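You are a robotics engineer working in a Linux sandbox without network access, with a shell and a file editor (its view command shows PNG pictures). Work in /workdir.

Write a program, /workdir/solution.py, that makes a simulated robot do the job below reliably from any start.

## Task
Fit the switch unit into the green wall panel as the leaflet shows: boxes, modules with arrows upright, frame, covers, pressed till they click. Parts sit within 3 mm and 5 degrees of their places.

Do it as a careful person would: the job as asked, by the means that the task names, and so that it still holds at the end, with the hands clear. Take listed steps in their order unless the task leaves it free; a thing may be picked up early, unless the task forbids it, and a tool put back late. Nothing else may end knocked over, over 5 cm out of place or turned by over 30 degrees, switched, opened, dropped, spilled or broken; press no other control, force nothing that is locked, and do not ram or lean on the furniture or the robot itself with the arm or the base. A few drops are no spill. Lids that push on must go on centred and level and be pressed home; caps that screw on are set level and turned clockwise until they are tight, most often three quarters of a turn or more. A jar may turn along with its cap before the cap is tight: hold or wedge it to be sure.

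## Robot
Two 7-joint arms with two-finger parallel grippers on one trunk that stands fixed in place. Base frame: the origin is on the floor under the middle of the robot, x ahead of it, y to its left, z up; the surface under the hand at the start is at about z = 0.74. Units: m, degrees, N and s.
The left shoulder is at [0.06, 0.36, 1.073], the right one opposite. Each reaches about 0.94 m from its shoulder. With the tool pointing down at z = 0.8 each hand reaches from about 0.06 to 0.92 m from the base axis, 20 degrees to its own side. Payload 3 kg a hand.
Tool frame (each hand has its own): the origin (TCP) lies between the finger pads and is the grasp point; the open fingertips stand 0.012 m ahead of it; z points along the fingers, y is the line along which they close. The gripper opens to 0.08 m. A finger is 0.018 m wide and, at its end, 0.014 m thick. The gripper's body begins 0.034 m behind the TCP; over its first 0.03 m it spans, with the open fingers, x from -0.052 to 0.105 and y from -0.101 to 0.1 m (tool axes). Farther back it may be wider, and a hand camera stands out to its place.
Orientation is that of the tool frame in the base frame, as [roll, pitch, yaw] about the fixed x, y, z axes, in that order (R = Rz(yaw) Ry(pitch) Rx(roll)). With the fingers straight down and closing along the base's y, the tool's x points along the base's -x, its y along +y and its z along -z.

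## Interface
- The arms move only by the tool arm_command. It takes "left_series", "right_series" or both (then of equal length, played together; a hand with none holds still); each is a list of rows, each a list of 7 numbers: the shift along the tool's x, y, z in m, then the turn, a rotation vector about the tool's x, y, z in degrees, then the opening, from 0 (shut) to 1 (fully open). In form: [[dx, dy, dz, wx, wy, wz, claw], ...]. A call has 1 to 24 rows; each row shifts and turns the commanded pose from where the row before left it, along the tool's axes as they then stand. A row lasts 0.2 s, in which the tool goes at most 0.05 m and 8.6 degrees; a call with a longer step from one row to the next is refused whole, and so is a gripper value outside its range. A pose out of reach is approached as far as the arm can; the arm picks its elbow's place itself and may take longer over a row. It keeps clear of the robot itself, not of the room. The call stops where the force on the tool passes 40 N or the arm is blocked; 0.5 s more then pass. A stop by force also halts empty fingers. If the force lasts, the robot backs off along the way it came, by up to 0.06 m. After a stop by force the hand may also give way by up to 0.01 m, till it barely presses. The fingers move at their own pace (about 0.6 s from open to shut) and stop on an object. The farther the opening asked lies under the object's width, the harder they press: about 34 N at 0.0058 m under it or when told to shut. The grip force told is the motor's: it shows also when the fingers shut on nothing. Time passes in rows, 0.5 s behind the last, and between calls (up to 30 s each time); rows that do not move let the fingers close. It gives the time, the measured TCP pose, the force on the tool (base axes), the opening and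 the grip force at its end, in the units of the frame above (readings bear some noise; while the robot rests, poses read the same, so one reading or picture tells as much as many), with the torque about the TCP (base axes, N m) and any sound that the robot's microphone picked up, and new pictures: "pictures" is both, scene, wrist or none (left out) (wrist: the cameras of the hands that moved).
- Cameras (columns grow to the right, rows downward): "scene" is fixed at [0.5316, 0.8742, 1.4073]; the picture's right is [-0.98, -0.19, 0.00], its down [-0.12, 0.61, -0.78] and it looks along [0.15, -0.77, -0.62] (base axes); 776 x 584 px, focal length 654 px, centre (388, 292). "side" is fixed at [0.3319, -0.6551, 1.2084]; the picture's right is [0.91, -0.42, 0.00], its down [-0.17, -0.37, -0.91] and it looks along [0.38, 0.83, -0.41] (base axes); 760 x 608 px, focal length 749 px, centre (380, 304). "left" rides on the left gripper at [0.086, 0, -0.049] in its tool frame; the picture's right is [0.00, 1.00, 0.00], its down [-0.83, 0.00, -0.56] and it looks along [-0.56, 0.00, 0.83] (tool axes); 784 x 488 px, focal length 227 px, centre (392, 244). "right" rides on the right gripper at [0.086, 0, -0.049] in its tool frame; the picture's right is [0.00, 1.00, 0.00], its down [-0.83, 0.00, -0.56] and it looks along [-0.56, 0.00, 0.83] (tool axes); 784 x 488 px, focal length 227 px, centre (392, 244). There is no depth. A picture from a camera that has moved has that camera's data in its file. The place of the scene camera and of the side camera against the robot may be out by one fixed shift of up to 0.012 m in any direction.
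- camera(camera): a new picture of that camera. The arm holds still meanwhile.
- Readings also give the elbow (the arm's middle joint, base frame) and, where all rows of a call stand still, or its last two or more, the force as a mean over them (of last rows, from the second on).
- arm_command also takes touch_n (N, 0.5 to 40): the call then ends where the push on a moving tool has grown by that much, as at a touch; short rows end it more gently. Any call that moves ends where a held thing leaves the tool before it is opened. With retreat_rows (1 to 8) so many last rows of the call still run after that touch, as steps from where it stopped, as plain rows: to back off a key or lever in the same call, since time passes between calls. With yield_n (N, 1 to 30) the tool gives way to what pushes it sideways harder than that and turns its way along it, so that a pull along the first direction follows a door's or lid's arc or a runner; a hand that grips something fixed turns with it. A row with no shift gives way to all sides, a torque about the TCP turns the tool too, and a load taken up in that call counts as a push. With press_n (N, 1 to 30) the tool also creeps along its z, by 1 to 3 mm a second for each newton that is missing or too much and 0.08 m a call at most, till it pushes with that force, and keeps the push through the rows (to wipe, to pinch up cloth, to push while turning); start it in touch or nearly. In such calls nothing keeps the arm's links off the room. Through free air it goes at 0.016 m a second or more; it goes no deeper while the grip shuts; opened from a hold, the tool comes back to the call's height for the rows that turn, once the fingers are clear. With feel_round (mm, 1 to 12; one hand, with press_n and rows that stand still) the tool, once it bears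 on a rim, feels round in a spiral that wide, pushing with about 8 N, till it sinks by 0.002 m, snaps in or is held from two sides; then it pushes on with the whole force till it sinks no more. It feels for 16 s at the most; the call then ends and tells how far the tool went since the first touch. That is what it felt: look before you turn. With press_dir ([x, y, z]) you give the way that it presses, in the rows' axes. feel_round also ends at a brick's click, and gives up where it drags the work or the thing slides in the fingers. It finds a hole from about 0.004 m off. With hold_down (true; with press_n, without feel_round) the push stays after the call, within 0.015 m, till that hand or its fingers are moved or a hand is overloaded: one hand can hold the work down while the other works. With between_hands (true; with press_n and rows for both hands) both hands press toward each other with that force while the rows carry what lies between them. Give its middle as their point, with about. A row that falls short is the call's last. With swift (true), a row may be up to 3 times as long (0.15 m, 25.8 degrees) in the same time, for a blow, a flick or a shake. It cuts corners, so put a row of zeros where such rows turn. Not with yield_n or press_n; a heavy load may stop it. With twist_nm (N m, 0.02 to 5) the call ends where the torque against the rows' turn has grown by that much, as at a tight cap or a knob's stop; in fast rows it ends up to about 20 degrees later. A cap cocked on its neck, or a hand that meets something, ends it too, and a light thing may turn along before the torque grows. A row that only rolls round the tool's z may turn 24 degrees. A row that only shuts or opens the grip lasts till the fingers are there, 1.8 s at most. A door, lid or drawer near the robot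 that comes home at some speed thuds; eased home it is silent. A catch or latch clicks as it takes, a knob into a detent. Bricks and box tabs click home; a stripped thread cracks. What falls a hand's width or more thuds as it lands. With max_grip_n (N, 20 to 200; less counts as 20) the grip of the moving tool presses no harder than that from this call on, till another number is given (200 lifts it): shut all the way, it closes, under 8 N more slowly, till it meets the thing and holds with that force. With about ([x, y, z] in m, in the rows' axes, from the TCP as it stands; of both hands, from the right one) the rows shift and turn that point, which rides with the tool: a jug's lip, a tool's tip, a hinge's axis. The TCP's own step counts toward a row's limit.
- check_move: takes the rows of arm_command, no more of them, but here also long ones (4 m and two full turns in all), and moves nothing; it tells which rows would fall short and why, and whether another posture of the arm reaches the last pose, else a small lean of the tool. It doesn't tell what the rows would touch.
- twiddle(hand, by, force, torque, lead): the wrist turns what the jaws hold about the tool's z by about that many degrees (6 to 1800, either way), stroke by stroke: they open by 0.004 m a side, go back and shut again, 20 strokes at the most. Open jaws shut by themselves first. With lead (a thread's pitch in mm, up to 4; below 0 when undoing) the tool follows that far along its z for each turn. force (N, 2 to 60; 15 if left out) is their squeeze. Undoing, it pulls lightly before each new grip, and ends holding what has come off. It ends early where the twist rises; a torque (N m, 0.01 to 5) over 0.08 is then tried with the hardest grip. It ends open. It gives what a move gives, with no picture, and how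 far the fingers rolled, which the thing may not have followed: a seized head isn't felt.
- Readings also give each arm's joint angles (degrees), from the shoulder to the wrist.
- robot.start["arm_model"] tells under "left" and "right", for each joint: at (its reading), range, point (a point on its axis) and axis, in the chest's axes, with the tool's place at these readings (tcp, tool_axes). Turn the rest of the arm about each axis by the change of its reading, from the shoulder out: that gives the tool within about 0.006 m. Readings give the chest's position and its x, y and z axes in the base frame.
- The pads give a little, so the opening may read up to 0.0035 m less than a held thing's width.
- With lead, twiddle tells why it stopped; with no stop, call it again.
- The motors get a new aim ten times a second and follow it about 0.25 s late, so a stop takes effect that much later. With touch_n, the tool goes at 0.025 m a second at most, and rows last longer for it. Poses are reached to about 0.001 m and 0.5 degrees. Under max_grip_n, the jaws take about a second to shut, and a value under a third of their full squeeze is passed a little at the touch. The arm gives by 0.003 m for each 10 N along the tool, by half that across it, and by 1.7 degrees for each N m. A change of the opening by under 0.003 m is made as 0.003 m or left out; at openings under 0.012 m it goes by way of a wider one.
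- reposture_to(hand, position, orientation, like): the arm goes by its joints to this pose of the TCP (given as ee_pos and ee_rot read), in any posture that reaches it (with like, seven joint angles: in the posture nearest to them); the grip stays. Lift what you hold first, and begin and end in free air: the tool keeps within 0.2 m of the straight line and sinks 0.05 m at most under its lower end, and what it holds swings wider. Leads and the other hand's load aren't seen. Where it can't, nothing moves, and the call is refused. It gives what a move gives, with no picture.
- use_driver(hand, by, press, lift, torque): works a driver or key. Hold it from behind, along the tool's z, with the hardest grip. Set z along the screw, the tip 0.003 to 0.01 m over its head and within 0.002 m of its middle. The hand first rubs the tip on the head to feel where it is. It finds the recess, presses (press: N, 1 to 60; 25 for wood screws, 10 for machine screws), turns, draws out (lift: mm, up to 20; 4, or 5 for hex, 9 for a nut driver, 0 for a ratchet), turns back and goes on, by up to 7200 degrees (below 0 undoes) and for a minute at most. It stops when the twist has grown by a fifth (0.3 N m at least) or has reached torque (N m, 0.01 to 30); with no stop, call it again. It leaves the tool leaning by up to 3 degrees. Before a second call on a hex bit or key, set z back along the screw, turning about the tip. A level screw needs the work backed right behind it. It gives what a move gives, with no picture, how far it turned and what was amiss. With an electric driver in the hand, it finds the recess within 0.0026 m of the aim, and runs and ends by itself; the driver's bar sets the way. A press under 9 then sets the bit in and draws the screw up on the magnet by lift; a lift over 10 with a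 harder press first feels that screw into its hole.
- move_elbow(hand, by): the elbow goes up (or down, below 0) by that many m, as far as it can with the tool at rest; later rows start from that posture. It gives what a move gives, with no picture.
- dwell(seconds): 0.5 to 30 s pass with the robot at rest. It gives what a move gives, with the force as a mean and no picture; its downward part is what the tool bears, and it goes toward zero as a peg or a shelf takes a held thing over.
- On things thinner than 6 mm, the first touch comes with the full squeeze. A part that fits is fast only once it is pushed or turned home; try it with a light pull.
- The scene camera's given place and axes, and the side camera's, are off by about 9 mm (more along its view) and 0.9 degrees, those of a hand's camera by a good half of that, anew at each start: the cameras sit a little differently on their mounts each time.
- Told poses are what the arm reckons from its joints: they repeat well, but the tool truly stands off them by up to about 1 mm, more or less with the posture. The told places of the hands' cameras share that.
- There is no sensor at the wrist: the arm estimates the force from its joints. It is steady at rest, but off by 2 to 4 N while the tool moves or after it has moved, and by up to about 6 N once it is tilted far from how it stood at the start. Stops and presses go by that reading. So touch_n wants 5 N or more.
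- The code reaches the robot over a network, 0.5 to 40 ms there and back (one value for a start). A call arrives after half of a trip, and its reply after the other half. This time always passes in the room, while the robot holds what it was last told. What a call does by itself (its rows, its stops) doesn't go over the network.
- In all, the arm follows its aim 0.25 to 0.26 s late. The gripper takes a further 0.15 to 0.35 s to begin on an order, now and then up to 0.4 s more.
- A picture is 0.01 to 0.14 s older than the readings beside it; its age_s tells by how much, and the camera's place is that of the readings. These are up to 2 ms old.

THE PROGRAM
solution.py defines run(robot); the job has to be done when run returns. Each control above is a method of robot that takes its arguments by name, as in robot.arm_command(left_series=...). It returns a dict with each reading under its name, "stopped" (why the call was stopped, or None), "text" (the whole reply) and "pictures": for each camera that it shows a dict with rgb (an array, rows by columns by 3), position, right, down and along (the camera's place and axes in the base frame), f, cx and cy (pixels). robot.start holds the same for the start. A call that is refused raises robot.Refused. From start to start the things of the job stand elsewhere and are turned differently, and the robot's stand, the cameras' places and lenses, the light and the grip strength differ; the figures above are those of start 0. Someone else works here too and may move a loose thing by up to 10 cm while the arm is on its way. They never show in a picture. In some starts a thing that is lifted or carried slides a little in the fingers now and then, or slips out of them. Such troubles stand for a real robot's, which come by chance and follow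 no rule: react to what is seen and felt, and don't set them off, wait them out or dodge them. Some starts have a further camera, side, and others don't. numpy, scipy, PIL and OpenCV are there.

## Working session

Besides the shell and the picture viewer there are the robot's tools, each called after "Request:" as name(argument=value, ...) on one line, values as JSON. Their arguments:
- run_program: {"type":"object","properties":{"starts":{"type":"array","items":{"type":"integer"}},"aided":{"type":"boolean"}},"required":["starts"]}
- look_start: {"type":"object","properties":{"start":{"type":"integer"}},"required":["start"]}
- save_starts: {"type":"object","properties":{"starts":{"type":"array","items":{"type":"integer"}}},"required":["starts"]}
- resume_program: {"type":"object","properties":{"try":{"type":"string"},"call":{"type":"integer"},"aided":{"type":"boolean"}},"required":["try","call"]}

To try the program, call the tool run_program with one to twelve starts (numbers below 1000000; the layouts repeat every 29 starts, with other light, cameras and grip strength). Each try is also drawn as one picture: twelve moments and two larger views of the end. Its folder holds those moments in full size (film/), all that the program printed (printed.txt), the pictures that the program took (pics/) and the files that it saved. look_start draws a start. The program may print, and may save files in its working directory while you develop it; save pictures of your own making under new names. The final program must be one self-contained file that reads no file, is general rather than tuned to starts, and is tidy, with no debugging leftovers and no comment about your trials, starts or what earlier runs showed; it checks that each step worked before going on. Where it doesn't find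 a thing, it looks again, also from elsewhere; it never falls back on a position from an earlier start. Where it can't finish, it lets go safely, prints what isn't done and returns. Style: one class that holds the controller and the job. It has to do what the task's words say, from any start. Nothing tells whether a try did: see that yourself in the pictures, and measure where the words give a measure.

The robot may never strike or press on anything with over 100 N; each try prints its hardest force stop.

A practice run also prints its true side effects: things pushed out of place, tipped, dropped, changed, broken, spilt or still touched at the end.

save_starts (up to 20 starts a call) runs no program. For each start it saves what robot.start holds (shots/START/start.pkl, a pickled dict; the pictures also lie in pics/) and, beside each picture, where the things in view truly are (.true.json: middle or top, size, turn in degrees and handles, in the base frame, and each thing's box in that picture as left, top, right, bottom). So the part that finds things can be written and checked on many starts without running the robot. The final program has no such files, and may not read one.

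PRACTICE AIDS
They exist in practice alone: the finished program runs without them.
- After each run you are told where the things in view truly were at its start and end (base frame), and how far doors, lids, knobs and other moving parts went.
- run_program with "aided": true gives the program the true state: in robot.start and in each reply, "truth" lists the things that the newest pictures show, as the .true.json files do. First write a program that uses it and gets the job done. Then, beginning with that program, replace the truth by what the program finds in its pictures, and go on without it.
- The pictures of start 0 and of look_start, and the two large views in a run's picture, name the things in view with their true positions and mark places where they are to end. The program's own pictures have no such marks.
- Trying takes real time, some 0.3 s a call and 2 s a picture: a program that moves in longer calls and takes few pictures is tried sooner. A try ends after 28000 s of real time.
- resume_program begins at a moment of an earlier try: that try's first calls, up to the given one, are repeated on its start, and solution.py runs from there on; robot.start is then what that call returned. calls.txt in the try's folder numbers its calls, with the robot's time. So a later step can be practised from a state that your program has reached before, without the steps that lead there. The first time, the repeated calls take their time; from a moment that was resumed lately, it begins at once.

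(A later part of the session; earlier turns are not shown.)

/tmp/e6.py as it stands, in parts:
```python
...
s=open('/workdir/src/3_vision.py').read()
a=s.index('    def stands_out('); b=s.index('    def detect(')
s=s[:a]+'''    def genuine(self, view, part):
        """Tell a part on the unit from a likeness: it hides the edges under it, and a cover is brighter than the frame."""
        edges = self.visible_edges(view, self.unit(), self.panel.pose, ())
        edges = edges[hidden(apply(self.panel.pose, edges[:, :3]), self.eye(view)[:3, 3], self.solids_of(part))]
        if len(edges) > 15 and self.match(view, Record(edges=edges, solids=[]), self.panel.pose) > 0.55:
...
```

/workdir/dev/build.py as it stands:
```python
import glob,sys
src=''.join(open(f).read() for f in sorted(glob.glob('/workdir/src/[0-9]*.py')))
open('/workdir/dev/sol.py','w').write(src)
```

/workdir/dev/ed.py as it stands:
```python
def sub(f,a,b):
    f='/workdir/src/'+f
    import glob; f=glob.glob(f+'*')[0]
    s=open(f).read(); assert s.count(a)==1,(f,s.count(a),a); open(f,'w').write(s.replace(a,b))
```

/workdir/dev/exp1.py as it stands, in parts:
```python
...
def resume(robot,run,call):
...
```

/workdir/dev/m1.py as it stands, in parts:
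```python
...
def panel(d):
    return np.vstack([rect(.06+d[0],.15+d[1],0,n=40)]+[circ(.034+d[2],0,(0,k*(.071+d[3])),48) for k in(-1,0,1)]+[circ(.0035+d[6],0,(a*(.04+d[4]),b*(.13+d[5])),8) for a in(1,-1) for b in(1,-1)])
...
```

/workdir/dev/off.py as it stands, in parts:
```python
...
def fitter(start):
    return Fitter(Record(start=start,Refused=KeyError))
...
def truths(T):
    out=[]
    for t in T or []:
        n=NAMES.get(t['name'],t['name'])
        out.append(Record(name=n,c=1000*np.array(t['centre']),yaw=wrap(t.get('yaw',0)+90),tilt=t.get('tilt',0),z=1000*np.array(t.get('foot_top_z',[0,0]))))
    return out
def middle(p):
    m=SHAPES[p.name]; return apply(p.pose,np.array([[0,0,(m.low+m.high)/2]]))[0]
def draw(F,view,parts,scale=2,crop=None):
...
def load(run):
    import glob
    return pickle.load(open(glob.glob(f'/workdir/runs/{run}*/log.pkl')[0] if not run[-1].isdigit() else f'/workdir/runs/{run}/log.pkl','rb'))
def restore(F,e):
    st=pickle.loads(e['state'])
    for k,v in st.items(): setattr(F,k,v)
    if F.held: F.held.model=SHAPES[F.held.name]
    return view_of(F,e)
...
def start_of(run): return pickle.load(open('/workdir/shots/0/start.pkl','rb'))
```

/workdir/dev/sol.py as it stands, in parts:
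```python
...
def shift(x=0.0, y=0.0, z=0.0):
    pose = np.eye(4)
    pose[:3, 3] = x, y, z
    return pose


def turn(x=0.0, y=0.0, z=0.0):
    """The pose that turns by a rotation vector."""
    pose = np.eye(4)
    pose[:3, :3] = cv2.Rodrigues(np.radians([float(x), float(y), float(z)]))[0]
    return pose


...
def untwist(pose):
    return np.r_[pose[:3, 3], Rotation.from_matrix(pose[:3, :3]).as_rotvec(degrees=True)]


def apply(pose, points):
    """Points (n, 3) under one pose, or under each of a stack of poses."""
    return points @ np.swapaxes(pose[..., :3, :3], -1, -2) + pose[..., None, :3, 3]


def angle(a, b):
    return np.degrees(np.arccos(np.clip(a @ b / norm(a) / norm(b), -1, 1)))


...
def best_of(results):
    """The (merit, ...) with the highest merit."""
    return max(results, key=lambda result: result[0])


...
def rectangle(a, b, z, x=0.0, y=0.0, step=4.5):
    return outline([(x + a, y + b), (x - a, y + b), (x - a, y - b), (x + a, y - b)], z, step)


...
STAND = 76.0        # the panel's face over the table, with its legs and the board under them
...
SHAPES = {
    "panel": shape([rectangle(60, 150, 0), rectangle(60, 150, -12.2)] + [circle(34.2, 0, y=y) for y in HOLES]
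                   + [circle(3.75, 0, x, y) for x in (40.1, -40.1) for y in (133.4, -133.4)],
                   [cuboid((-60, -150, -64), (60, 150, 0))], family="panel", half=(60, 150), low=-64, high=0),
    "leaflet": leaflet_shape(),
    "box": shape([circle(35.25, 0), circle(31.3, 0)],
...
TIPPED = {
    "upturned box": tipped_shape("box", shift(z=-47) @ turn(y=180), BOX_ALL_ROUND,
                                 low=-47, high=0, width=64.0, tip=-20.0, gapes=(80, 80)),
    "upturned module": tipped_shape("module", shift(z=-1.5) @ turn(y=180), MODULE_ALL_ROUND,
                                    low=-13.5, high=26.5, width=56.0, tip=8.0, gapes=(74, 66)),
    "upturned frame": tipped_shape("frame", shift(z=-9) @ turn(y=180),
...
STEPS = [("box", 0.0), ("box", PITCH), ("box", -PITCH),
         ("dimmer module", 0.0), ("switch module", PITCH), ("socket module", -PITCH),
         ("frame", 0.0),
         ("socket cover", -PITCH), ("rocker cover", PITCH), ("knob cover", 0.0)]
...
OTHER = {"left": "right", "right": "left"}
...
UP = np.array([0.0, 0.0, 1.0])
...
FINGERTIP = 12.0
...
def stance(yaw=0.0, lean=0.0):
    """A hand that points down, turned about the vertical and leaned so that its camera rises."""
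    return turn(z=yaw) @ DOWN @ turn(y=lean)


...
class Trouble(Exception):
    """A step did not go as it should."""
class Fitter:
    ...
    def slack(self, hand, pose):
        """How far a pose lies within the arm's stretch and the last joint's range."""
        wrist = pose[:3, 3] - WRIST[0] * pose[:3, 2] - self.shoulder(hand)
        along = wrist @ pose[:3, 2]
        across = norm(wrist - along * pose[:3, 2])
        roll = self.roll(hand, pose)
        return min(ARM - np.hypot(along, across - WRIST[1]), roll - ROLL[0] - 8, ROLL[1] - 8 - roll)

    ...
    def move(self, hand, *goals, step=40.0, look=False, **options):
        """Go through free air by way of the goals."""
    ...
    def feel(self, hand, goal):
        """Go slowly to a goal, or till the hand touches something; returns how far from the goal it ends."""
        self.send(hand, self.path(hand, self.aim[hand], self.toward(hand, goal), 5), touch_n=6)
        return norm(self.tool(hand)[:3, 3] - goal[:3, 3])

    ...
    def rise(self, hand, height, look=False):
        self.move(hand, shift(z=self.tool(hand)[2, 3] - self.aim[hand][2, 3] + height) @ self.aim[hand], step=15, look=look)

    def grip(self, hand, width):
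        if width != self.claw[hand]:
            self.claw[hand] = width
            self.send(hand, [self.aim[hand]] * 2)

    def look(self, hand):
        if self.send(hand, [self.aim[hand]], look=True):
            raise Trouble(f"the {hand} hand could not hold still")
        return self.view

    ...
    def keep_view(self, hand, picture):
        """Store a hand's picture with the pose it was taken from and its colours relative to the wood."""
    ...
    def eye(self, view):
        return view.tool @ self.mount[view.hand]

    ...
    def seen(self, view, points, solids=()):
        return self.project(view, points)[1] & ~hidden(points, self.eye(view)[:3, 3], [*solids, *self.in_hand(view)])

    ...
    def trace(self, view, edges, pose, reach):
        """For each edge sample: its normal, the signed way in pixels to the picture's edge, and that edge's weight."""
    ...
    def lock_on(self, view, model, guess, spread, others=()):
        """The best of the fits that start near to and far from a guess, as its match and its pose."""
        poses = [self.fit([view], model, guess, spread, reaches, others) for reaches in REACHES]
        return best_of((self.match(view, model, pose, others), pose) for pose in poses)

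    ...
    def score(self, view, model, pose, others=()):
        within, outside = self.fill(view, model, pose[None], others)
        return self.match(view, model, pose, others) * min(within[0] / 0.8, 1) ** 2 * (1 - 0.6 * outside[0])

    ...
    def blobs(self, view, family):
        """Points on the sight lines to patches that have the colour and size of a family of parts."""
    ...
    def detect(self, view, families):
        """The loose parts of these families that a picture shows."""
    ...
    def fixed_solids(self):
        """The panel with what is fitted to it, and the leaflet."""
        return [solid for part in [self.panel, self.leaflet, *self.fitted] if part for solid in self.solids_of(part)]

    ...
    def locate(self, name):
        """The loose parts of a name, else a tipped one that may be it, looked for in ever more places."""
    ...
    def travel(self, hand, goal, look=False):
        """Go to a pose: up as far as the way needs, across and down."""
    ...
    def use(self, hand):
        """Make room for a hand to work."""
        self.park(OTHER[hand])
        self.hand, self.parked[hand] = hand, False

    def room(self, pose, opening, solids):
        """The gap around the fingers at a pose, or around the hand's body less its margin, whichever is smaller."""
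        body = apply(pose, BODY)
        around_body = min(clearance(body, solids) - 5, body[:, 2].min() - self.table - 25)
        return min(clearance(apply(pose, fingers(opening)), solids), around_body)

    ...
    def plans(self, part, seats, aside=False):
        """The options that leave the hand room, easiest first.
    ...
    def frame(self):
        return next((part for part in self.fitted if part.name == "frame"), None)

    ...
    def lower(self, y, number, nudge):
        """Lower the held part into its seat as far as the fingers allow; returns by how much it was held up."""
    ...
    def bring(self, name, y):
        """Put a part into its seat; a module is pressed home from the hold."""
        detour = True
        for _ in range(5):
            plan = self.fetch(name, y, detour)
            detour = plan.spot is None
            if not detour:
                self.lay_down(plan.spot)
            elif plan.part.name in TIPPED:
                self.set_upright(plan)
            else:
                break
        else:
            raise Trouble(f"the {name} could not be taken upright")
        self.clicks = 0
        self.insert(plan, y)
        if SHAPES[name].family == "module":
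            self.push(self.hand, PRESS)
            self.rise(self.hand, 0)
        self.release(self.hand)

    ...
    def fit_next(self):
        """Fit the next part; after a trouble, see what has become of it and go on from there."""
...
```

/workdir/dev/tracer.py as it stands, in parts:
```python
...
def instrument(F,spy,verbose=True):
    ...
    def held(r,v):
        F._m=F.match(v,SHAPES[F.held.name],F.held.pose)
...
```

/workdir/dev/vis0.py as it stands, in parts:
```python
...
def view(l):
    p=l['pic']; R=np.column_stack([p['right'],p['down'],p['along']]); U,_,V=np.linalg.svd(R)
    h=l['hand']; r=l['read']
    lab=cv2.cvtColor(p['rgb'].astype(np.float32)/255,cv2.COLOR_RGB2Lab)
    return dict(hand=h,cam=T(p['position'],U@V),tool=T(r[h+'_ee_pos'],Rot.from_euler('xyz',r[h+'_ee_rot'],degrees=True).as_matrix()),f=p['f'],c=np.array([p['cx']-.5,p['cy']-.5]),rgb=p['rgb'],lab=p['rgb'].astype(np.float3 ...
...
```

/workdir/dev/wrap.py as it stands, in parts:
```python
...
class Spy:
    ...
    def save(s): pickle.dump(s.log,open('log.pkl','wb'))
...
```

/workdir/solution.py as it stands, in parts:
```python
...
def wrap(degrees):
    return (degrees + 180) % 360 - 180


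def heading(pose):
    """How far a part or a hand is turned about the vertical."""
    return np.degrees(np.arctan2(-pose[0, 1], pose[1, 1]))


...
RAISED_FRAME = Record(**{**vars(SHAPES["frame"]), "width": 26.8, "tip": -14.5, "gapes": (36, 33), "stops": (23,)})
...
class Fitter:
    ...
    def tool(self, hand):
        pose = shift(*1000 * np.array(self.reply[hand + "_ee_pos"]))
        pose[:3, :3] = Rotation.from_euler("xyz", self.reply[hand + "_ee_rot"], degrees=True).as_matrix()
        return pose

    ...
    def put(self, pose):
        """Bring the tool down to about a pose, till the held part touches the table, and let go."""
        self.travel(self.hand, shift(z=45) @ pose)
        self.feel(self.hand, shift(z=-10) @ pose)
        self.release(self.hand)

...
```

```bash
cd /workdir/dev && python3 - <<'E'
from ed import sub
sub('6','''        """Measure how the held part sits in the fingers, where it may have slid."""''','''        """Measure how the held part sits in the fingers: about as it was taken, unless it has clearly slid."""''')
sub('6','''            if best[0] > 0.68:
                break
        if best[0] < 0.4:
            raise Trouble(f"the {part.name} sits oddly in the fingers")
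        part.pose, part.grasp = best[1], inv(best[1]) @ view.tool
''','''            if best[0] > 0.68:
                break
        if best[0] < 0.4:
            raise Trouble(f"the {part.name} sits oddly in the fingers")
        match, pose = self.lock_on(view, model, view.tool @ inv(part.taken), (3, 3, 3, 0.6, 0.6, 0.6))
        part.pose = pose if match > best[0] - 0.05 else best[1]
        part.grasp = inv(part.pose) @ view.tool
''')
sub('6','Record(name=part.name, model=plan.model, grasp=plan.grasp)','Record(name=part.name, model=plan.model, taken=plan.grasp, grasp=plan.grasp)')
sub('6','Record(name=model.family, model=upright, grasp=grasp)','Record(name=model.family, model=upright, taken=grasp, grasp=grasp)')
sub('6','''        miss = self.lower(y, plan.seat, (0, 0))
''','''        outward = np.array([0, 0.8 * np.sign(y) * (model.family == "module")])     # keeps a plate off its neighbour's
        miss = self.lower(y, plan.seat, outward)
''')
sub('6','miss = self.lower(y, plan.seat, nudge)','miss = self.lower(y, plan.seat, outward + nudge)')
E
cat >> ../src/6_job.py <<'E'

    def wedged(self, part):
        """Whether a part is the frame and lies on the modules so that the fingers find no room in its windows."""
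        seats = self.seats("frame", 0)
        return part.name == "frame" and norm((part.pose - seats[0])[:3, 3]) < 45 and not self.plans(part, seats)

    def shove(self, frame):
        """Slide the frame toward its seat with the fingers' flanks, by the side that stands out most."""
        half, sides = SHAPES["frame"].half, []
        rim = apply(frame.pose, rectangle(*half, 0, step=10)[:, :3])
        for quarter in range(4):
            side = self.panel.pose @ turn(z=90 * quarter) @ shift(half[quarter % 2])
            x, y, _ = apply(inv(side), rim).T
            sides.append((x.max(), side @ shift(y=np.average(y, weights=x.clip(0.01)))))
        out, side = best_of(sides)
        for lean, hand, spin in product((0, 10, -10, 20, -20), (self.hand, OTHER[self.hand]), (0, 180)):
            goal = side @ shift(8.5, 0, 4) @ stance(spin, lean) @ shift(z=-FINGERTIP)
            start = shift(*(out + 10) * side[:3, 0]) @ goal
            if self.slack(hand, start) > 8 and min(self.room(pose, 30, self.fixed_solids()) for pose in (start, goal)) > 0:
                break
        else:
            raise Trouble("the frame is out of reach")
        self.use(hand)
        self.grip(hand, 30)
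        self.travel(hand, shift(z=45) @ start)
        if self.feel(hand, start) < 3.5:
            self.feel(hand, goal)
        self.loose.remove(frame)
        self.move(hand, shift(*3 * side[:3, 0]) @ self.aim[hand])
        self.rise(hand, 45, look=True)
E
python3 - <<'E'
from ed import sub
sub('7','''        detour = True
''','''        if self.wedged(part := self.locate(name)[0]):
            return self.shove(part)
        detour = True
''')
E
python3 build.py; cat > exp6.py <<'E'
"""dev only: goes on after the frame has slipped"""
import contextlib, traceback, os
from sol import *
from exp1 import resume
from wrap import Spy
from tracer import instrument
def setup(robot,src,call):
    spy=Spy(robot); F=resume(spy,src,call); spy.fitter=F; instrument(F,spy)
    if F.held: F.held.taken=F.held.grasp
    f=F.in_seat
    def in_seat(*a):
        r=f(*a); print('    truth',[(t['name'][:8],t['centre'],t['yaw'],t['tilt']) for t in spy.truth or [] if 'frame' in t['name'] or 'panel' in t['name']],[(p.name,round(p.score,2),untwist(inv(F.panel.pose)@p.pose).round(1)) for p in F.loose if 'frame' in p.name]); return r
    F.in_seat=in_seat
    g=F.shove
    def shove(p): print('SHOVE',round(p.score,2),untwist(inv(F.panel.pose)@p.pose).round(1)); return g(p)
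    F.shove=shove
    F.todo=list(STEPS[len(F.fitted):])
    return spy,F
def after_trouble(F):
    bring=F.bring
    def first(*a): F.bring=bring; raise Trouble('resumed')
    F.bring=first; F.fit_next()
def run(robot):
    spy,F=setup(robot,'045_start4038',166); out=open('trace.txt','w',buffering=1)
    with contextlib.redirect_stdout(out):
        try:
            F.keep_view(F.hand,robot.start['pictures'][F.hand]) if robot.start.get('pictures') else F.look(F.hand)
            after_trouble(F)
        except Exception: traceback.print_exc(file=out)
    spy.save()
E
printf "import sys; sys.path.insert(0,'/workdir/dev')\nfrom exp6 import run\n" > ../solution.py; sed -n 158,172p ../runs/044_start4038/calls.txt | tr '\n' ' '
```

```text
158 307.7 s arm_command 159 308.8 s arm_command 160 310.3 s arm_command 161 315.9 s arm_command 162 317.2 s arm_command 163 322.6 s arm_command 164 323.5 s arm_command 165 324.9 s arm_command 166 326.4 s arm_command 167 327.5 s arm_command 168 328.4 s arm_command 169 330.6 s arm_command 170 331.9 s arm_command 171 333.2 s arm_command 172 334.7 s arm_command 
```

Request:
resume_program(try="runs/044_start4038", call=170, aided=true)

```text
start 4038: the program ran to its end; ended at 574 s after 38 calls; force stops 0; side effects: none; picture: runs/048_start4038/film.png
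truly, at the start (base frame, m): grey triple frame middle [0.8, 0.05, 0.764], turned -90.0 degrees; orange cavity box middle [0.625, 0.267, 0.775], turned -90.0 degrees; orange cavity box middle [0.625, 0.37, 0.775], turned -90.0 degrees; orange cavity box middle [0.73, 0.267, 0.775], turned -90.0 degrees; black switch module middle [0.541, -0.289, 0.76], turned -5.0 degrees; rocker cover middle [0.793, 0.368, 0.761], turned -180.0 degrees; blue dimmer module middle [0.769, -0.179, 0.772], turned 128.0 degrees; knob cover middle [0.749, -0.297, 0.764], turned 44.0 degrees; red socket module middle [0.527, -0.083, 0.76], turned 118.0 degrees; socket cover middle [0.844, 0.222, 0.761], turned 119.0 degrees; green wall panel middle [0.65, 0.05, 0.784], turned -90.0 degrees; switch kit board middle [0.71, 0.05, 0.75], turned -90.0 degrees
truly, at the end (base frame, m): grey triple frame middle [0.646, 0.049, 0.824], turned -90.0 degrees; orange cavity box middle [0.647, 0.121, 0.794], turned -96.0 degrees; orange cavity box middle [0.647, 0.05, 0.794], turned -119.0 degrees; orange cavity box middle [0.647, -0.021, 0.794], turned -117.0 degrees; black switch module middle [0.647, 0.121, 0.811], turned -90.0 degrees; rocker cover middle [0.793, 0.368, 0.761], turned -180.0 degrees; blue dimmer module middle [0.647, 0.05, 0.811], turned -90.0 degrees; knob cover middle [0.749, -0.297, 0.764], turned 44.0 degrees; red socket module middle [0.647, -0.021, 0.811], turned -90.0 degrees; socket cover middle [0.844, 0.222, 0.761], turned 119.0 degrees; green wall panel middle [0.647, 0.05, 0.784], turned -90.0 degrees; switch kit board middle [0.71, 0.05, 0.75], turned -90.0 degrees; switch unit leaflet middle [1.007, -0.013, 0.873], turned -92.0 degrees
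```

```bash
cd /workdir && cut -c1-300 $(ls -d runs/*_start4038 | tail -1)/trace.txt
```

```text
Trying again: resumed.
[7 361s]   seat frame ('-1.09 -0.38 7.18 0.10 5.20 0.03', 0.49)
    truth [('grey tri', [0.654, 0.049, 0.83], -90.0, 13), ('green wa', [0.647, 0.05, 0.784], -90.0, 0)] [('upturned frame', np.float64(0.49), array([ 5. , -0.9, 10.8,  1. ,  1.1,  0.4]))]
[7 361s]   seat frame None
    truth [('grey tri', [0.654, 0.049, 0.83], -90.0, 13), ('green wa', [0.647, 0.05, 0.784], -90.0, 0)] [('frame', 0.57, array([-3.1, -0.4, 20.8, -0.2, 12.5,  0.1]))]
Trying again: the frame is not in its seat.
[9 381s]   seat frame None
    truth [('grey tri', [0.654, 0.049, 0.83], -90.0, 13), ('green wa', [0.647, 0.05, 0.784], -90.0, 0)] [('frame', 0.59, array([-3. , -0.5, 20.7, -0.1, 12.5,  0.2]))]
[9 381s] PLAN frame 0.0 left (0, -35.5) lean 10 cost 30 gape 24 
[11 386s]  confirm False frame 0.00 643.59 49.16 836.57 yaw -0.4 tilt 12.5
[15 405s] survey ('left', ['frame'], 0, 250) ['socket cover 0.79 843,221,764 y29 t1', 'rocker cover 0.70 794,368,764 y-90 t1', 'knob cover 0.70 749,-297,765 y43 t1', 'upturned frame 0.40 652,56,833 y-0 t2']
[20 446s] survey ('right', ['frame'], 0, 250) ['socket cover 0.79 843,221,764 y29 t1', 'rocker cover 0.70 794,368,764 y-90 t1', 'knob cover 0.70 749,-297,765 y43 t1', 'upturned frame 0.48 655,45,833 y-0 t1']
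[25 488s] survey ('left', ['frame'], 0, 0) ['socket cover 0.79 843,221,764 y29 t1', 'rocker cover 0.70 794,368,764 y-90 t1', 'knob cover 0.70 749,-297,765 y43 t1', 'frame 0.53 652,49,836 y-0 t9']
[25 488s] PLAN frame 0.0 left (180, -35.5) lean 10 cost 31 gape 24 
[27 521s]  confirm True frame 1.03 655.32 49.16 834.42 yaw -0.4 tilt 12.7
Trying again: there is no way to take the frame.
[32 546s]   seat frame None
    truth [('grey tri', [0.654, 0.049, 0.83], -90.0, 13), ('green wa', [0.647, 0.05, 0.784], -90.0, 0)] [('frame', 0.0, array([ 8.5, -0.5, 17.9, -0.2, 12.6,  0.1]))]
SHOVE 0.56 [ 5.8 -0.4 19.4 -0.1  9.2  0.3]
[35 571s]    feel miss 0.6 0.53 -0.06 -0.36 F [ 0.8 -0.2  0.7]
[36 572s]    feel miss 0.7 -0.27 0.30 0.61 F [ 1.3 -1.3  0.3]
[38 574s]   seat frame ('-1.32 -0.18 -0.05 -0.12 -0.08 -0.20', 0.92)
    truth [('grey tri', [0.646, 0.049, 0.824], -90.0, 0), ('green wa', [0.647, 0.05, 0.784], -90.0, 0)] []
```

```bash
cd /workdir/dev && python3 - <<'E'
from ed import sub
sub('3','''        directions = [] if family == "frame" or kind in TIPPED else np.radians(range(0, 360, 60))
        tilts = [(19 * np.cos(t), 19 * np.sin(t)) for t in directions]
''','''        directions = [] if kind in TIPPED else np.radians(range(0, 360, 60))
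        tilts = [(0, 14), (0, -14), (0, 28)] if kind == "frame" else [(19 * np.cos(t), 19 * np.sin(t)) for t in directions]
''')
E
cat > t31.py <<'E'
from off import *
for run in sys.argv[1:]:
  L=load(run); F=fitter(start_of(0)); F.upset={'frame'}
  for e in L:
    v=restore(F,e); F.held=None; F.table=F.panel.pose[2,3]-STAND
    T=[t for t in truths(e['truth']) if t.name=='frame']
    if not T or F.frame(): continue
    t0=time.time(); found=F.detect(v,['frame'])
    print(run,e['call'],T[0].c-F.panel.pose[:3,3],T[0].tilt,'|',[(p.name[:3],round(float(p.score),2),(middle(p)-T[0].c).round(0),int(angle(p.pose[:3,2],UP))) for p in found],'%.0fs'%(time.time()-t0))
E
python3 t31.py 048_start4038
```

```text
048_start4038 1 [ 2.95 -0.35 13.68] 13 | [('fra', 0.82, array([-1., -0., -0.]), 12)] 11s
048_start4038 6 [ 2.95 -0.35 13.68] 13 | [('fra', 0.74, array([-1., -0., -0.]), 12), ('fra', 0.74, array([-1., -0., -0.]), 12)] 19s
048_start4038 7 [ 2.95 -0.35 13.68] 13 | [('fra', 0.78, array([-0.,  0., -0.]), 12), ('fra', 0.78, array([-0.,  0., -0.]), 12)] 15s
048_start4038 9 [ 7.54 -0.71 14.07] 13 | [('fra', 0.77, array([ 0.,  0., -0.]), 12), ('fra', 0.77, array([ 0.,  0., -0.]), 12)] 14s
048_start4038 11 [ 7.46 -0.68 14.12] 13 | [] 9s
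048_start4038 13 [ 7.46 -0.68 14.12] 13 | [('fra', 0.49, array([-2., 11., -2.]), 11)] 15s
048_start4038 15 [ 7.46 -0.68 14.12] 13 | [] 14s
048_start4038 18 [ 7.46 -0.68 14.12] 13 | [('fra', 0.5, array([ 1., -7., -2.]), 11)] 17s
048_start4038 20 [ 7.46 -0.68 14.12] 13 | [] 12s
048_start4038 23 [ 7.46 -0.68 14.12] 13 | [('fra', 0.73, array([-0.,  0.,  0.]), 12), ('fra', 0.73, array([-0.,  0.,  0.]), 12)] 21s
048_start4038 25 [ 7.46 -0.68 14.12] 13 | [] 15s
048_start4038 27 [ 7.46 -0.68 14.12] 13 | [] 20s
048_start4038 32 [ 7.46 -0.68 14.12] 13 | [('fra', 0.76, array([0., 0., 0.]), 12), ('fra', 0.76, array([0., 0., 0.]), 12)] 21s
048_start4038 38 [-0.78 -0.81  7.44] 0 | [('fra', 0.71, array([-0.,  1., -0.]), 0), ('fra', 0.71, array([-0.,  1., -0.]), 0)] 20s
```

```bash
cd /workdir/dev && python3 build.py && cat > exp7.py <<'E'
"""dev only: drops the frame at several places"""
from exp6 import *
class Again(Exception): pass
def run(robot,drops,src='045_start4038',call=166):
    spy,F=setup(robot,src,call); out=open('trace.txt','w',buffering=1)
    F.held.model=RAISED_FRAME; insert=F.insert
    def stop(*a): raise Again()
    with contextlib.redirect_stdout(out):
        try:
            for i,(dx,dy,yaw,h) in enumerate(drops):
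                print('=== DROP',dx,dy,yaw,h)
                seat=min(F.seats('frame',0),key=lambda s:abs(wrap(heading(s@F.held.grasp)-heading(F.tool(F.hand)))))
                F.travel(F.hand,shift(dx,dy,h)@seat@turn(z=yaw)@F.held.grasp); F.grip(F.hand,F.held.model.gapes[0]); F.grip(F.hand,F.held.model.gapes[0]+3); F.rise(F.hand,10)
                F.insert=stop if i<len(drops)-1 else insert; F.tried.clear()
                try: after_trouble(F); print('SEATED'); break
                except Again: print('IN HAND AGAIN')
        except Exception: traceback.print_exc(file=out)
    spy.save()
E
printf "import sys; sys.path.insert(0,'/workdir/dev')\nimport exp7\ndef run(robot): exp7.run(robot,[(45,0,0,30),(30,0,0,30),(20,0,0,30),(12,0,0,30)])\n" > ../solution.py
```

```text
(no output)
```

Request:
resume_program(try="runs/045_start4038", call=166, aided=true)

```text
start 4038: the program ran to its end; ended at 721 s after 77 calls; force stops 0; side effects: none; picture: runs/049_start4038/film.png
truly, at the start (base frame, m): grey triple frame middle [0.8, 0.05, 0.764], turned -90.0 degrees; orange cavity box middle [0.625, 0.267, 0.775], turned -90.0 degrees; orange cavity box middle [0.625, 0.37, 0.775], turned -90.0 degrees; orange cavity box middle [0.73, 0.267, 0.775], turned -90.0 degrees; black switch module middle [0.541, -0.289, 0.76], turned -5.0 degrees; rocker cover middle [0.793, 0.368, 0.761], turned -180.0 degrees; blue dimmer module middle [0.769, -0.179, 0.772], turned 128.0 degrees; knob cover middle [0.749, -0.297, 0.764], turned 44.0 degrees; red socket module middle [0.527, -0.083, 0.76], turned 118.0 degrees; socket cover middle [0.844, 0.222, 0.761], turned 119.0 degrees; green wall panel middle [0.65, 0.05, 0.784], turned -90.0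 degrees; switch kit board middle [0.71, 0.05, 0.75], turned -90.0 degrees
truly, at the end (base frame, m): grey triple frame middle [0.651, 0.048, 0.824], turned -90.0 degrees; orange cavity box middle [0.651, 0.12, 0.794], turned -95.0 degrees; orange cavity box middle [0.651, 0.049, 0.794], turned -119.0 degrees; orange cavity box middle [0.652, -0.022, 0.794], turned -117.0 degrees; black switch module middle [0.651, 0.12, 0.811], turned -90.0 degrees; rocker cover middle [0.793, 0.368, 0.761], turned -180.0 degrees; blue dimmer module middle [0.651, 0.049, 0.811], turned -90.0 degrees; knob cover middle [0.749, -0.297, 0.764], turned 44.0 degrees; red socket module middle [0.652, -0.022, 0.811], turned -90.0 degrees; socket cover middle [0.844, 0.222, 0.761], turned 119.0 degrees; green wall panel middle [0.651, 0.049, 0.784], turned -90.0 degrees; switch kit board middle [0.71, 0.05, 0.75], turned -90.0 degrees; switch unit leaflet middle [1.007, -0.013, 0.873], turned -92.0 degrees
```

```bash
cd /workdir && cat > dev/last.sh <<'E'
grep -v "feel miss\|fetched\|held m\|seat frame None" $(ls -d /workdir/runs/* | tail -1)/trace.txt | sed "s/np.float64//g; s/array//g; s/'socket cover[^]]*knob cover[^']*'//; s/  */ /g" | cut -c1-${1:-230}
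E
bash dev/last.sh
```

```text
=== DROP 45 0 0 30
Trying again: resumed.
 truth [('grey tri', [0.757, 0.048, 0.764], -91.0, 0), ('green wa', [0.651, 0.049, 0.784], -90.0, 0)] []
[13 405s] survey ('left', ['frame'], 0, 250) ['frame 0.82 755,49,768 y-1 t0', ]
[13 405s] PLAN frame 0.0 left (180, 35.5) lean 5 cost 8 gape 26 
[15 439s] confirm True frame 1.10 756.67 48.20 768.76 yaw -1.2 tilt 0.1
IN HAND AGAIN
=== DROP 30 0 0 30
Trying again: resumed.
 truth [('grey tri', [0.751, 0.044, 0.764], -90.0, 11), ('green wa', [0.651, 0.049, 0.784], -90.0, 0)] []
[32 523s] survey ('left', ['frame'], 0, 250) []
[37 569s] survey ('right', ['frame'], 0, 250) [, 'frame 0.59 753,42,772 y1 t9']
[37 569s] PLAN frame 0.0 left (180, -35.5) lean 10 cost 29 gape 26 
[42 614s] confirm True frame 1.01 750.97 44.22 767.99 yaw -0.2 tilt 10.6
IN HAND AGAIN
=== DROP 20 0 0 30
Trying again: resumed.
 truth [('grey tri', [0.673, 0.049, 0.83], -90.0, 13), ('green wa', [0.651, 0.049, 0.784], -90.0, 0)] [('frame', (0.71), ([22.9, 0.5, 18. , -0. , 13.2, -0. ]))]
[56 662s] PLAN frame 0.0 left (0, -35.5) lean 5 cost 31 gape 24 
[58 666s] confirm True frame 0.90 674.57 49.68 833.90 yaw -0.2 tilt 13.3
IN HAND AGAIN
=== DROP 12 0 0 30
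Trying again: resumed.
 truth [('grey tri', [0.666, 0.048, 0.83], -90.0, 13), ('green wa', [0.651, 0.049, 0.784], -90.0, 0)] [('frame', (0.72), ([16.5, -0.3, 17.8, -0.1, 13.4, -0.6]))]
SHOVE 0.72 [16.5 -0.3 17.8 -0.1 13.4 -0.6]
[77 721s] seat frame ('-0.79 -0.12 -0.10 -0.11 -0.09 -0.67', 0.95)
 truth [('grey tri', [0.651, 0.048, 0.824], -90.0, 0), ('green wa', [0.651, 0.049, 0.784], -90.0, 0)] []
SEATED
```

```bash
cd /workdir && printf "import sys; sys.path.insert(0,'/workdir/dev')\nimport exp7\ndef run(robot): exp7.run(robot,[(60,0,0,30),(75,0,0,30),(90,0,0,30),(110,0,0,30),(0,8,0,30),(2,0,5,30),(-20,10,-4,30),(-6,0,0,30)])\n" > solution.py
```

```text
(no output)
```

Request:
resume_program(try="runs/045_start4038", call=166, aided=true)

```text
start 4038: the program ran to its end; ended at 609 s after 87 calls; force stops 1, the hardest at 40 N; side effects: triple frame is still touched; picture: runs/050_start4038/film.png
truly, at the start (base frame, m): grey triple frame middle [0.8, 0.05, 0.764], turned -90.0 degrees; orange cavity box middle [0.625, 0.267, 0.775], turned -90.0 degrees; orange cavity box middle [0.625, 0.37, 0.775], turned -90.0 degrees; orange cavity box middle [0.73, 0.267, 0.775], turned -90.0 degrees; black switch module middle [0.541, -0.289, 0.76], turned -5.0 degrees; rocker cover middle [0.793, 0.368, 0.761], turned -180.0 degrees; blue dimmer module middle [0.769, -0.179, 0.772], turned 128.0 degrees; knob cover middle [0.749, -0.297, 0.764], turned 44.0 degrees; red socket module middle [0.527, -0.083, 0.76], turned 118.0 degrees; socket cover middle [0.844, 0.222, 0.761], turned 119.0 degrees; green wall panel middle [0.65, 0.05, 0.784], turned -90.0 degrees; switch kit board middle [0.71, 0.05, 0.75], turned -90.0 degrees
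truly, at the end (base frame, m): grey triple frame middle [0.411, 0.046, 0.765], turned 0.0 degrees; orange cavity box middle [0.651, 0.12, 0.794], turned -95.0 degrees; orange cavity box middle [0.651, 0.049, 0.794], turned -119.0 degrees; orange cavity box middle [0.652, -0.022, 0.794], turned -117.0 degrees; black switch module middle [0.651, 0.12, 0.811], turned -90.0 degrees; rocker cover middle [0.793, 0.368, 0.761], turned -180.0 degrees; blue dimmer module middle [0.651, 0.049, 0.811], turned -90.0 degrees; knob cover middle [0.749, -0.297, 0.764], turned 44.0 degrees; red socket module middle [0.652, -0.022, 0.811], turned -90.0 degrees; socket cover middle [0.844, 0.222, 0.761], turned 119.0 degrees; green wall panel middle [0.651, 0.049, 0.784], turned -90.0 degrees; switch kit board middle [0.71, 0.05, 0.75], turned -90.0 degrees
```

```bash
cd /workdir && bash dev/last.sh
```

```text
=== DROP 60 0 0 30
Trying again: resumed.
 truth [('grey tri', [0.79, 0.049, 0.764], -87.0, 180), ('green wa', [0.651, 0.049, 0.784], -90.0, 0)] [('upturned frame', (0.81), ([138.6, -0.5, -47.3, -0.3, -0.3, 2. ]))]
[10 372s] PLAN frame 0.0 left (180, 35.5) lean 0 cost 2 gape 40 
[13 405s] confirm True upturned frame 1.13 789.17 49.10 768.70 yaw 1.9 tilt 0.1
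 call 34 t 448.5 | stopped in row 11 (right hand): the force on the tool passed its limit at 40 N (the readings are from after th []
[38 457s] PLAN frame 0.0 right (0, 35.5) lean 0 cost 2 gape 26 
[40 464s] confirm True frame 1.00 411.78 48.11 748.97 yaw 89.6 tilt 0.1
IN HAND AGAIN
=== DROP 75 0 0 30
Trying again: resumed.
 truth [('grey tri', [0.777, 0.046, 0.764], -90.0, 180), ('green wa', [0.651, 0.049, 0.784], -90.0, 0)] [('upturned frame', (0.69), ([126. , -3.5, -47.7, 0. , -0.5, 0.1]))]
[53 506s] PLAN frame 0.0 left (180, 35.5) lean 0 cost 4 gape 40 
[56 546s] confirm True upturned frame 1.12 776.97 45.79 768.88 yaw -0.4 tilt 0.1
 call 77 t 589.6 | stopped in row 11 (right hand): the force on the tool changed by as much as was asked; the commanded pose now []
[81 598s] PLAN frame 0.0 right (0, 35.5) lean 0 cost 2 gape 26 
[83 605s] confirm True frame 1.00 411.27 46.74 749.21 yaw 90.0 tilt 0.1
IN HAND AGAIN
=== DROP 90 0 0 30
Traceback (most recent call last):
 File "/workdir/dev/exp7.py", line 13, in run
 F.travel(F.hand,shift(dx,dy,h)@seat@turn(z=yaw)@F.held.grasp); F.grip(F.hand,F.held.model.gapes[0]); F.grip(F.hand,F.held.model.gapes[0]+3); F.rise(F.hand,10)
 ~~~~~~~~^^^^^^^^^^^^^^^^^^^^^^^^^^^^^^^^^^^^^^^^^^^^^^^^^^^^^
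 File "/workdir/dev/sol.py", line 961, in travel
 raise Trouble(f"the {hand} hand has no free way")
sol.Trouble: the right hand has no free way
```

```bash
cd /workdir/dev && python3 - <<'E'
from ed import sub
sub('6','self.feel(self.hand, shift(z=-10) @ pose)','self.feel(self.hand, shift(z=-5) @ pose)')
s=open('exp7.py').read()
s=s.replace("def stop(*a): raise Again()","chosen=[]\n    def stop(plan,y): chosen.append(plan.seat); raise Again()")
s=s.replace("                F.travel(F.hand,shift(dx","                if chosen: seat=F.seats('frame',0)[chosen[-1]]\n                F.travel(F.hand,shift(dx")
open('exp7.py','w').write(s)
E
python3 build.py; cd ..; printf "import sys; sys.path.insert(0,'/workdir/dev')\nimport exp7\ndef run(robot): exp7.run(robot,[(90,0,0,30),(110,0,0,30),(130,0,0,30),(0,8,0,30),(2,0,5,30),(-20,10,-4,30),(-6,0,0,30)])\n" > solution.py
```

```text
(no output)
```

Request:
resume_program(try="runs/045_start4038", call=166, aided=true)

```text
start 4038: the program ran to its end; ended at 1084 s after 107 calls; force stops 0; side effects: triple frame is still touched; picture: runs/051_start4038/film.png
truly, at the start (base frame, m): grey triple frame middle [0.8, 0.05, 0.764], turned -90.0 degrees; orange cavity box middle [0.625, 0.267, 0.775], turned -90.0 degrees; orange cavity box middle [0.625, 0.37, 0.775], turned -90.0 degrees; orange cavity box middle [0.73, 0.267, 0.775], turned -90.0 degrees; black switch module middle [0.541, -0.289, 0.76], turned -5.0 degrees; rocker cover middle [0.793, 0.368, 0.761], turned -180.0 degrees; blue dimmer module middle [0.769, -0.179, 0.772], turned 128.0 degrees; knob cover middle [0.749, -0.297, 0.764], turned 44.0 degrees; red socket module middle [0.527, -0.083, 0.76], turned 118.0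 degrees; socket cover middle [0.844, 0.222, 0.761], turned 119.0 degrees; green wall panel middle [0.65, 0.05, 0.784], turned -90.0 degrees; switch kit board middle [0.71, 0.05, 0.75], turned -90.0 degrees
truly, at the end (base frame, m): grey triple frame middle [0.753, 0.05, 0.784], turned -89.0 degrees; orange cavity box middle [0.651, 0.119, 0.794], turned -96.0 degrees; orange cavity box middle [0.65, 0.048, 0.794], turned -120.0 degrees; orange cavity box middle [0.649, -0.023, 0.794], turned -118.0 degrees; black switch module middle [0.651, 0.119, 0.811], turned -91.0 degrees; rocker cover middle [0.793, 0.368, 0.761], turned -180.0 degrees; blue dimmer module middle [0.65, 0.048, 0.811], turned -91.0 degrees; knob cover middle [0.749, -0.297, 0.764], turned 44.0 degrees; red socket module middle [0.649, -0.023, 0.811], turned -91.0 degrees; socket cover middle [0.844, 0.222, 0.761], turned 119.0 degrees; switch kit board middle [0.71, 0.05, 0.75], turned -90.0 degrees; green wall panel middle [0.65, 0.048, 0.784], turned -91.0 degrees; switch unit leaflet middle [1.007, -0.013, 0.873], turned -92.0 degrees
```

```bash
cd /workdir && bash dev/last.sh
```

```text
=== DROP 90 0 0 30
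Trying again: resumed.
 truth [('grey tri', [0.749, 0.048, 0.767], -91.0, 3), ('green wa', [0.651, 0.049, 0.784], -90.0, 0)] [('frame', (0.46), ([113.1, -1.8, -49.5, 4. , 22. , 2.9]))]
[10 364s] PLAN frame 0.0 left (180, 35.5) lean 15 cost 32 gape 26 
[13 372s] confirm False frame 0.00 763.93 46.94 765.84 yaw 1.8 tilt 22.7
[18 390s] survey ('left', ['frame'], 0, 250) [, 'frame 0.00 764,47,766 y2 t23']
[23 436s] survey ('right', ['frame'], 0, 250) [, 'frame 0.00 764,47,766 y2 t23']
[28 482s] survey ('left', ['frame'], 0, 0) [, 'frame 0.00 764,47,766 y2 t23']
[33 530s] survey ('right', ['frame'], 0, 0) [, 'frame 0.00 764,47,766 y2 t23']
[38 575s] survey ('left', ['frame'], -130, 150) [, 'frame 0.00 764,47,766 y2 t23']
[43 621s] survey ('right', ['frame'], -130, 150) [, 'upturned frame 0.42 649,53,819 y1 t2', 'frame 0.00 764,47,766 y2 t23']
[48 666s] survey ('left', ['frame'], 0, 380) [, 'upturned frame 0.42 649,53,819 y1 t2', 'frame 0.00 764,47,766 y2 t23']
[53 703s] survey ('right', ['frame'], 0, 380) [, 'upturned frame 0.42 649,53,819 y1 t2', 'frame 0.00 764,47,766 y2 t23']
[58 736s] survey ('left', ['frame'], 30, 170) [, 'upturned frame 0.00 649,53,819 y1 t2', 'frame 0.00 764,47,766 y2 t23']
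[63 782s] survey ('right', ['frame'], 30, 170) [, 'upturned frame 0.00 649,53,819 y1 t2', 'frame 0.00 764,47,766 y2 t23']
[68 828s] survey ('left', ['frame'], -340, 170) [, 'upturned frame 0.00 649,53,819 y1 t2', 'frame 0.00 764,47,766 y2 t23']
[73 862s] survey ('right', ['frame'], -340, 170) [, 'upturned frame 0.00 649,53,819 y1 t2', 'frame 0.00 764,47,766 y2 t23']
Trying again: no frame was found.
 truth [('grey tri', [0.749, 0.048, 0.767], -91.0, 3), ('green wa', [0.651, 0.049, 0.784], -90.0, 0)] [('upturned frame', 0.0, ([-1.8, 4. , 2.9, -2.1, 0.3, 0.2])), ('frame', 0.0, ([113.1, -2.6, -50.4, 4.1, 22.2, 2.3]))]
[79 922s] survey ('right', ['frame'], 0, 250) ['frame 0.80 749,49,771 y-1 t3', , 'upturned frame 0.00 649,53,819 y1 t2']
[79 922s] PLAN frame 0.0 left (180, 35.5) lean 5 cost 34 gape 26 
[84 966s] confirm True frame 1.07 748.58 48.53 771.37 yaw -1.8 tilt 2.9
IN HAND AGAIN
=== DROP 110 0 0 30
Trying again: resumed.
 truth [('grey tri', [0.753, 0.051, 0.764], -89.0, 11), ('green wa', [0.65, 0.048, 0.784], -91.0, 0)] [('upturned frame', 0.0, ([-1. , 4.5, 2.8, -2. , 0.2, 1.7]))]
[101 1046s] survey ('left', ['frame'], 0, 250) ['frame 0.87 750,52,768 y0 t11', , 'upturned frame 0.00 649,53,819 y1 t2']
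[101 1046s] PLAN frame 0.0 left (180, 35.5) lean 20 cost 37 gape 26 
[103 1080s] confirm True frame 0.99 752.33 51.11 768.82 yaw 0.4 tilt 10.8
IN HAND AGAIN
=== DROP 130 0 0 30
Traceback (most recent call last):
 File "/workdir/dev/exp7.py", line 15, in run
 F.travel(F.hand,shift(dx,dy,h)@seat@turn(z=yaw)@F.held.grasp); F.grip(F.hand,F.held.model.gapes[0]); F.grip(F.hand,F.held.model.gapes[0]+3); F.rise(F.hand,10)
 ~~~~~~~~^^^^^^^^^^^^^^^^^^^^^^^^^^^^^^^^^^^^^^^^^^^^^^^^^^^^^
 File "/workdir/dev/sol.py", line 961, in travel
 raise Trouble(f"the {hand} hand has no free way")
sol.Trouble: the left hand has no free way
```

```bash
cd /workdir/dev && cat > t32.py <<'E'
from off import *
L=load(sys.argv[1]); F=fitter(start_of(0)); F.upset={'frame'}; ims=[]
for e in L:
    if e['call'] not in map(int,sys.argv[2:]): continue
    v=restore(F,e); F.held=None; F.table=F.panel.pose[2,3]-STAND
    true=Record(name='frame',pose=shift(748.6,48.5,771.4)@turn(z=-1.8)@turn(y=-2.9))
    m,p=F.lock_on(v,SHAPES['frame'],true.pose,(3,3,3,3,3,3),F.fixed_solids())
    rim=apply(true.pose, rectangle(40.1,111.1,0,step=20)[:, :3]); sight=F.eye(v)[:3,3]-true.pose[:3,3]
    pts=F.blobs(v,'frame')
    print(e['call'],e['hand'],'score %.2f'%F.score(v,SHAPES['frame'],p),'w/others %.2f'%F.score(v,SHAPES['frame'],p,F.fixed_solids()),'rim %.2f'%F.seen(v,rim,F.fixed_solids()).mean(),'slant %.0f'%angle(sight,UP),'blobs',pts[:8,:2].round().astype(int).tolist())
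    ims.append(cv2.resize(draw(F,v,[true],1),None,fx=.6,fy=.6,interpolation=cv2.INTER_AREA))
while len(ims)%3: ims.append(ims[0]*0)
cv2.imwrite('/workdir/view/a.png',np.vstack([np.hstack(ims[i:i+3]) for i in range(0,len(ims),3)]))
E
python3 -c "
from off import *
print([(e['call'],e['hand'][0]) for e in load('051_start4038')][:34])"; python3 t32.py 051_start4038 13 16 18 21 23 26 28 31 33 77 79
```

```text
[(9, 'l'), (10, 'l'), (13, 'l'), (16, 'l'), (18, 'l'), (21, 'r'), (23, 'r'), (26, 'l'), (28, 'l'), (31, 'r'), (33, 'r'), (36, 'l'), (38, 'l'), (41, 'r'), (43, 'r'), (46, 'l'), (48, 'l'), (51, 'r'), (53, 'r'), (56, 'l'), (58, 'l'), (61, 'r'), (63, 'r'), (66, 'l'), (68, 'l'), (71, 'r'), (73, 'r'), (76, 'r'), (77, 'r'), (79, 'r'), (84, 'l'), (97, 'l'), (98, 'l'), (99, 'l')]
13 left score 0.87 w/others 0.87 rim 0.63 slant 60 blobs [[783, 82]]
16 left score 0.15 w/others 0.86 rim 0.30 slant 53 blobs [[659, 72], [911, 168], [527, 594], [515, 486], [785, 363], [827, 225], [794, 507], [764, 24]]
18 left score 0.83 w/others 0.83 rim 0.67 slant 51 blobs [[701, 561], [749, 117], [719, 507], [938, 165], [935, 84], [746, 15], [944, 453], [794, 363]]
21 right score 0.14 w/others 0.75 rim 0.37 slant 53 blobs [[667, 112], [898, -83], [895, -176], [502, -371], [778, -488], [739, -287], [535, -500], [772, 67]]
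23 right score 0.78 w/others 0.79 rim 0.63 slant 52 blobs [[747, -21], [750, 69], [936, -369], [942, -135], [927, 69], [714, -471], [753, -288], [747, -372]]
26 left score 0.28 w/others 0.86 rim 0.43 slant 36 blobs [[784, 347], [664, 137], [664, -40], [898, -79], [730, -268], [907, 152], [910, 47], [649, -328]]
28 left score 0.80 w/others 0.80 rim 0.60 slant 21 blobs [[613, 136], [754, 109], [943, 142], [799, 355], [754, -269], [937, -164], [844, 211], [619, 7]]
31 right score 0.32 w/others 0.82 rim 0.50 slant 35 blobs [[779, 345], [665, 138], [665, -39], [737, -276], [902, -60], [908, 156], [911, 45], [653, -342]]
33 right score 0.75 w/others 0.75 rim 0.57 slant 21 blobs [[607, 123], [751, -12], [754, 108], [796, 345], [946, -168], [760, -273], [844, 213], [928, 72]]
77 right score 0.14 w/others 0.79 rim 0.37 slant 53 blobs [[664, 111], [901, -81], [895, -177], [505, -372], [781, -486], [739, -288], [538, -501], [769, 63]]
79 right score 0.79 w/others 0.79 rim 0.67 slant 52 blobs [[748, -20], [940, -368], [751, 73], [943, -134], [928, 67], [715, -467], [754, -287], [736, -380]]
```

View /workdir/view/a.png

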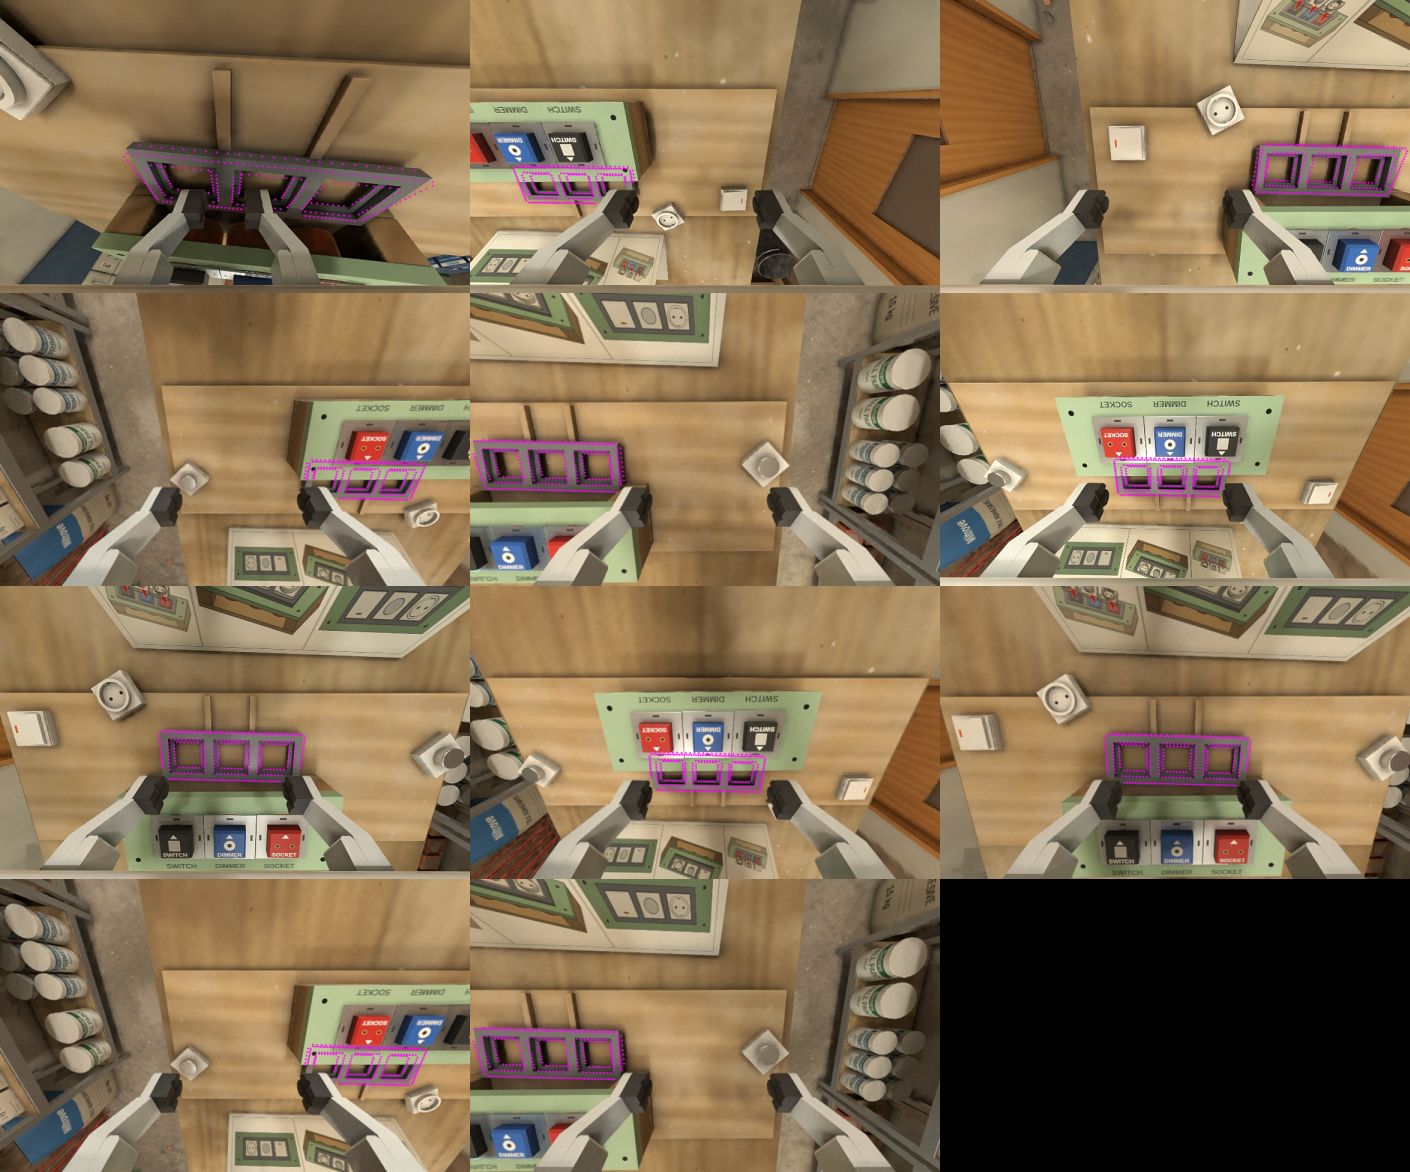

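```bash
cd /workdir/dev && python3 - <<'E'
from ed import sub
sub('4','rim = apply(part.pose, rectangle(*model.half, model.high, step=20)[:, :3])','rim = apply(part.pose, rectangle(*0.85 * np.array(model.half), model.high, step=17)[:, :3])')
E
python3 build.py; cd ..; printf "import sys; sys.path.insert(0,'/workdir/dev')\nimport exp7\ndef run(robot): exp7.run(robot,[(90,0,0,30),(0,8,0,30),(2,0,5,30),(-20,10,-4,30),(-35,0,0,30),(-6,0,0,30)])\n" > solution.py
```

```text
(no output)
```

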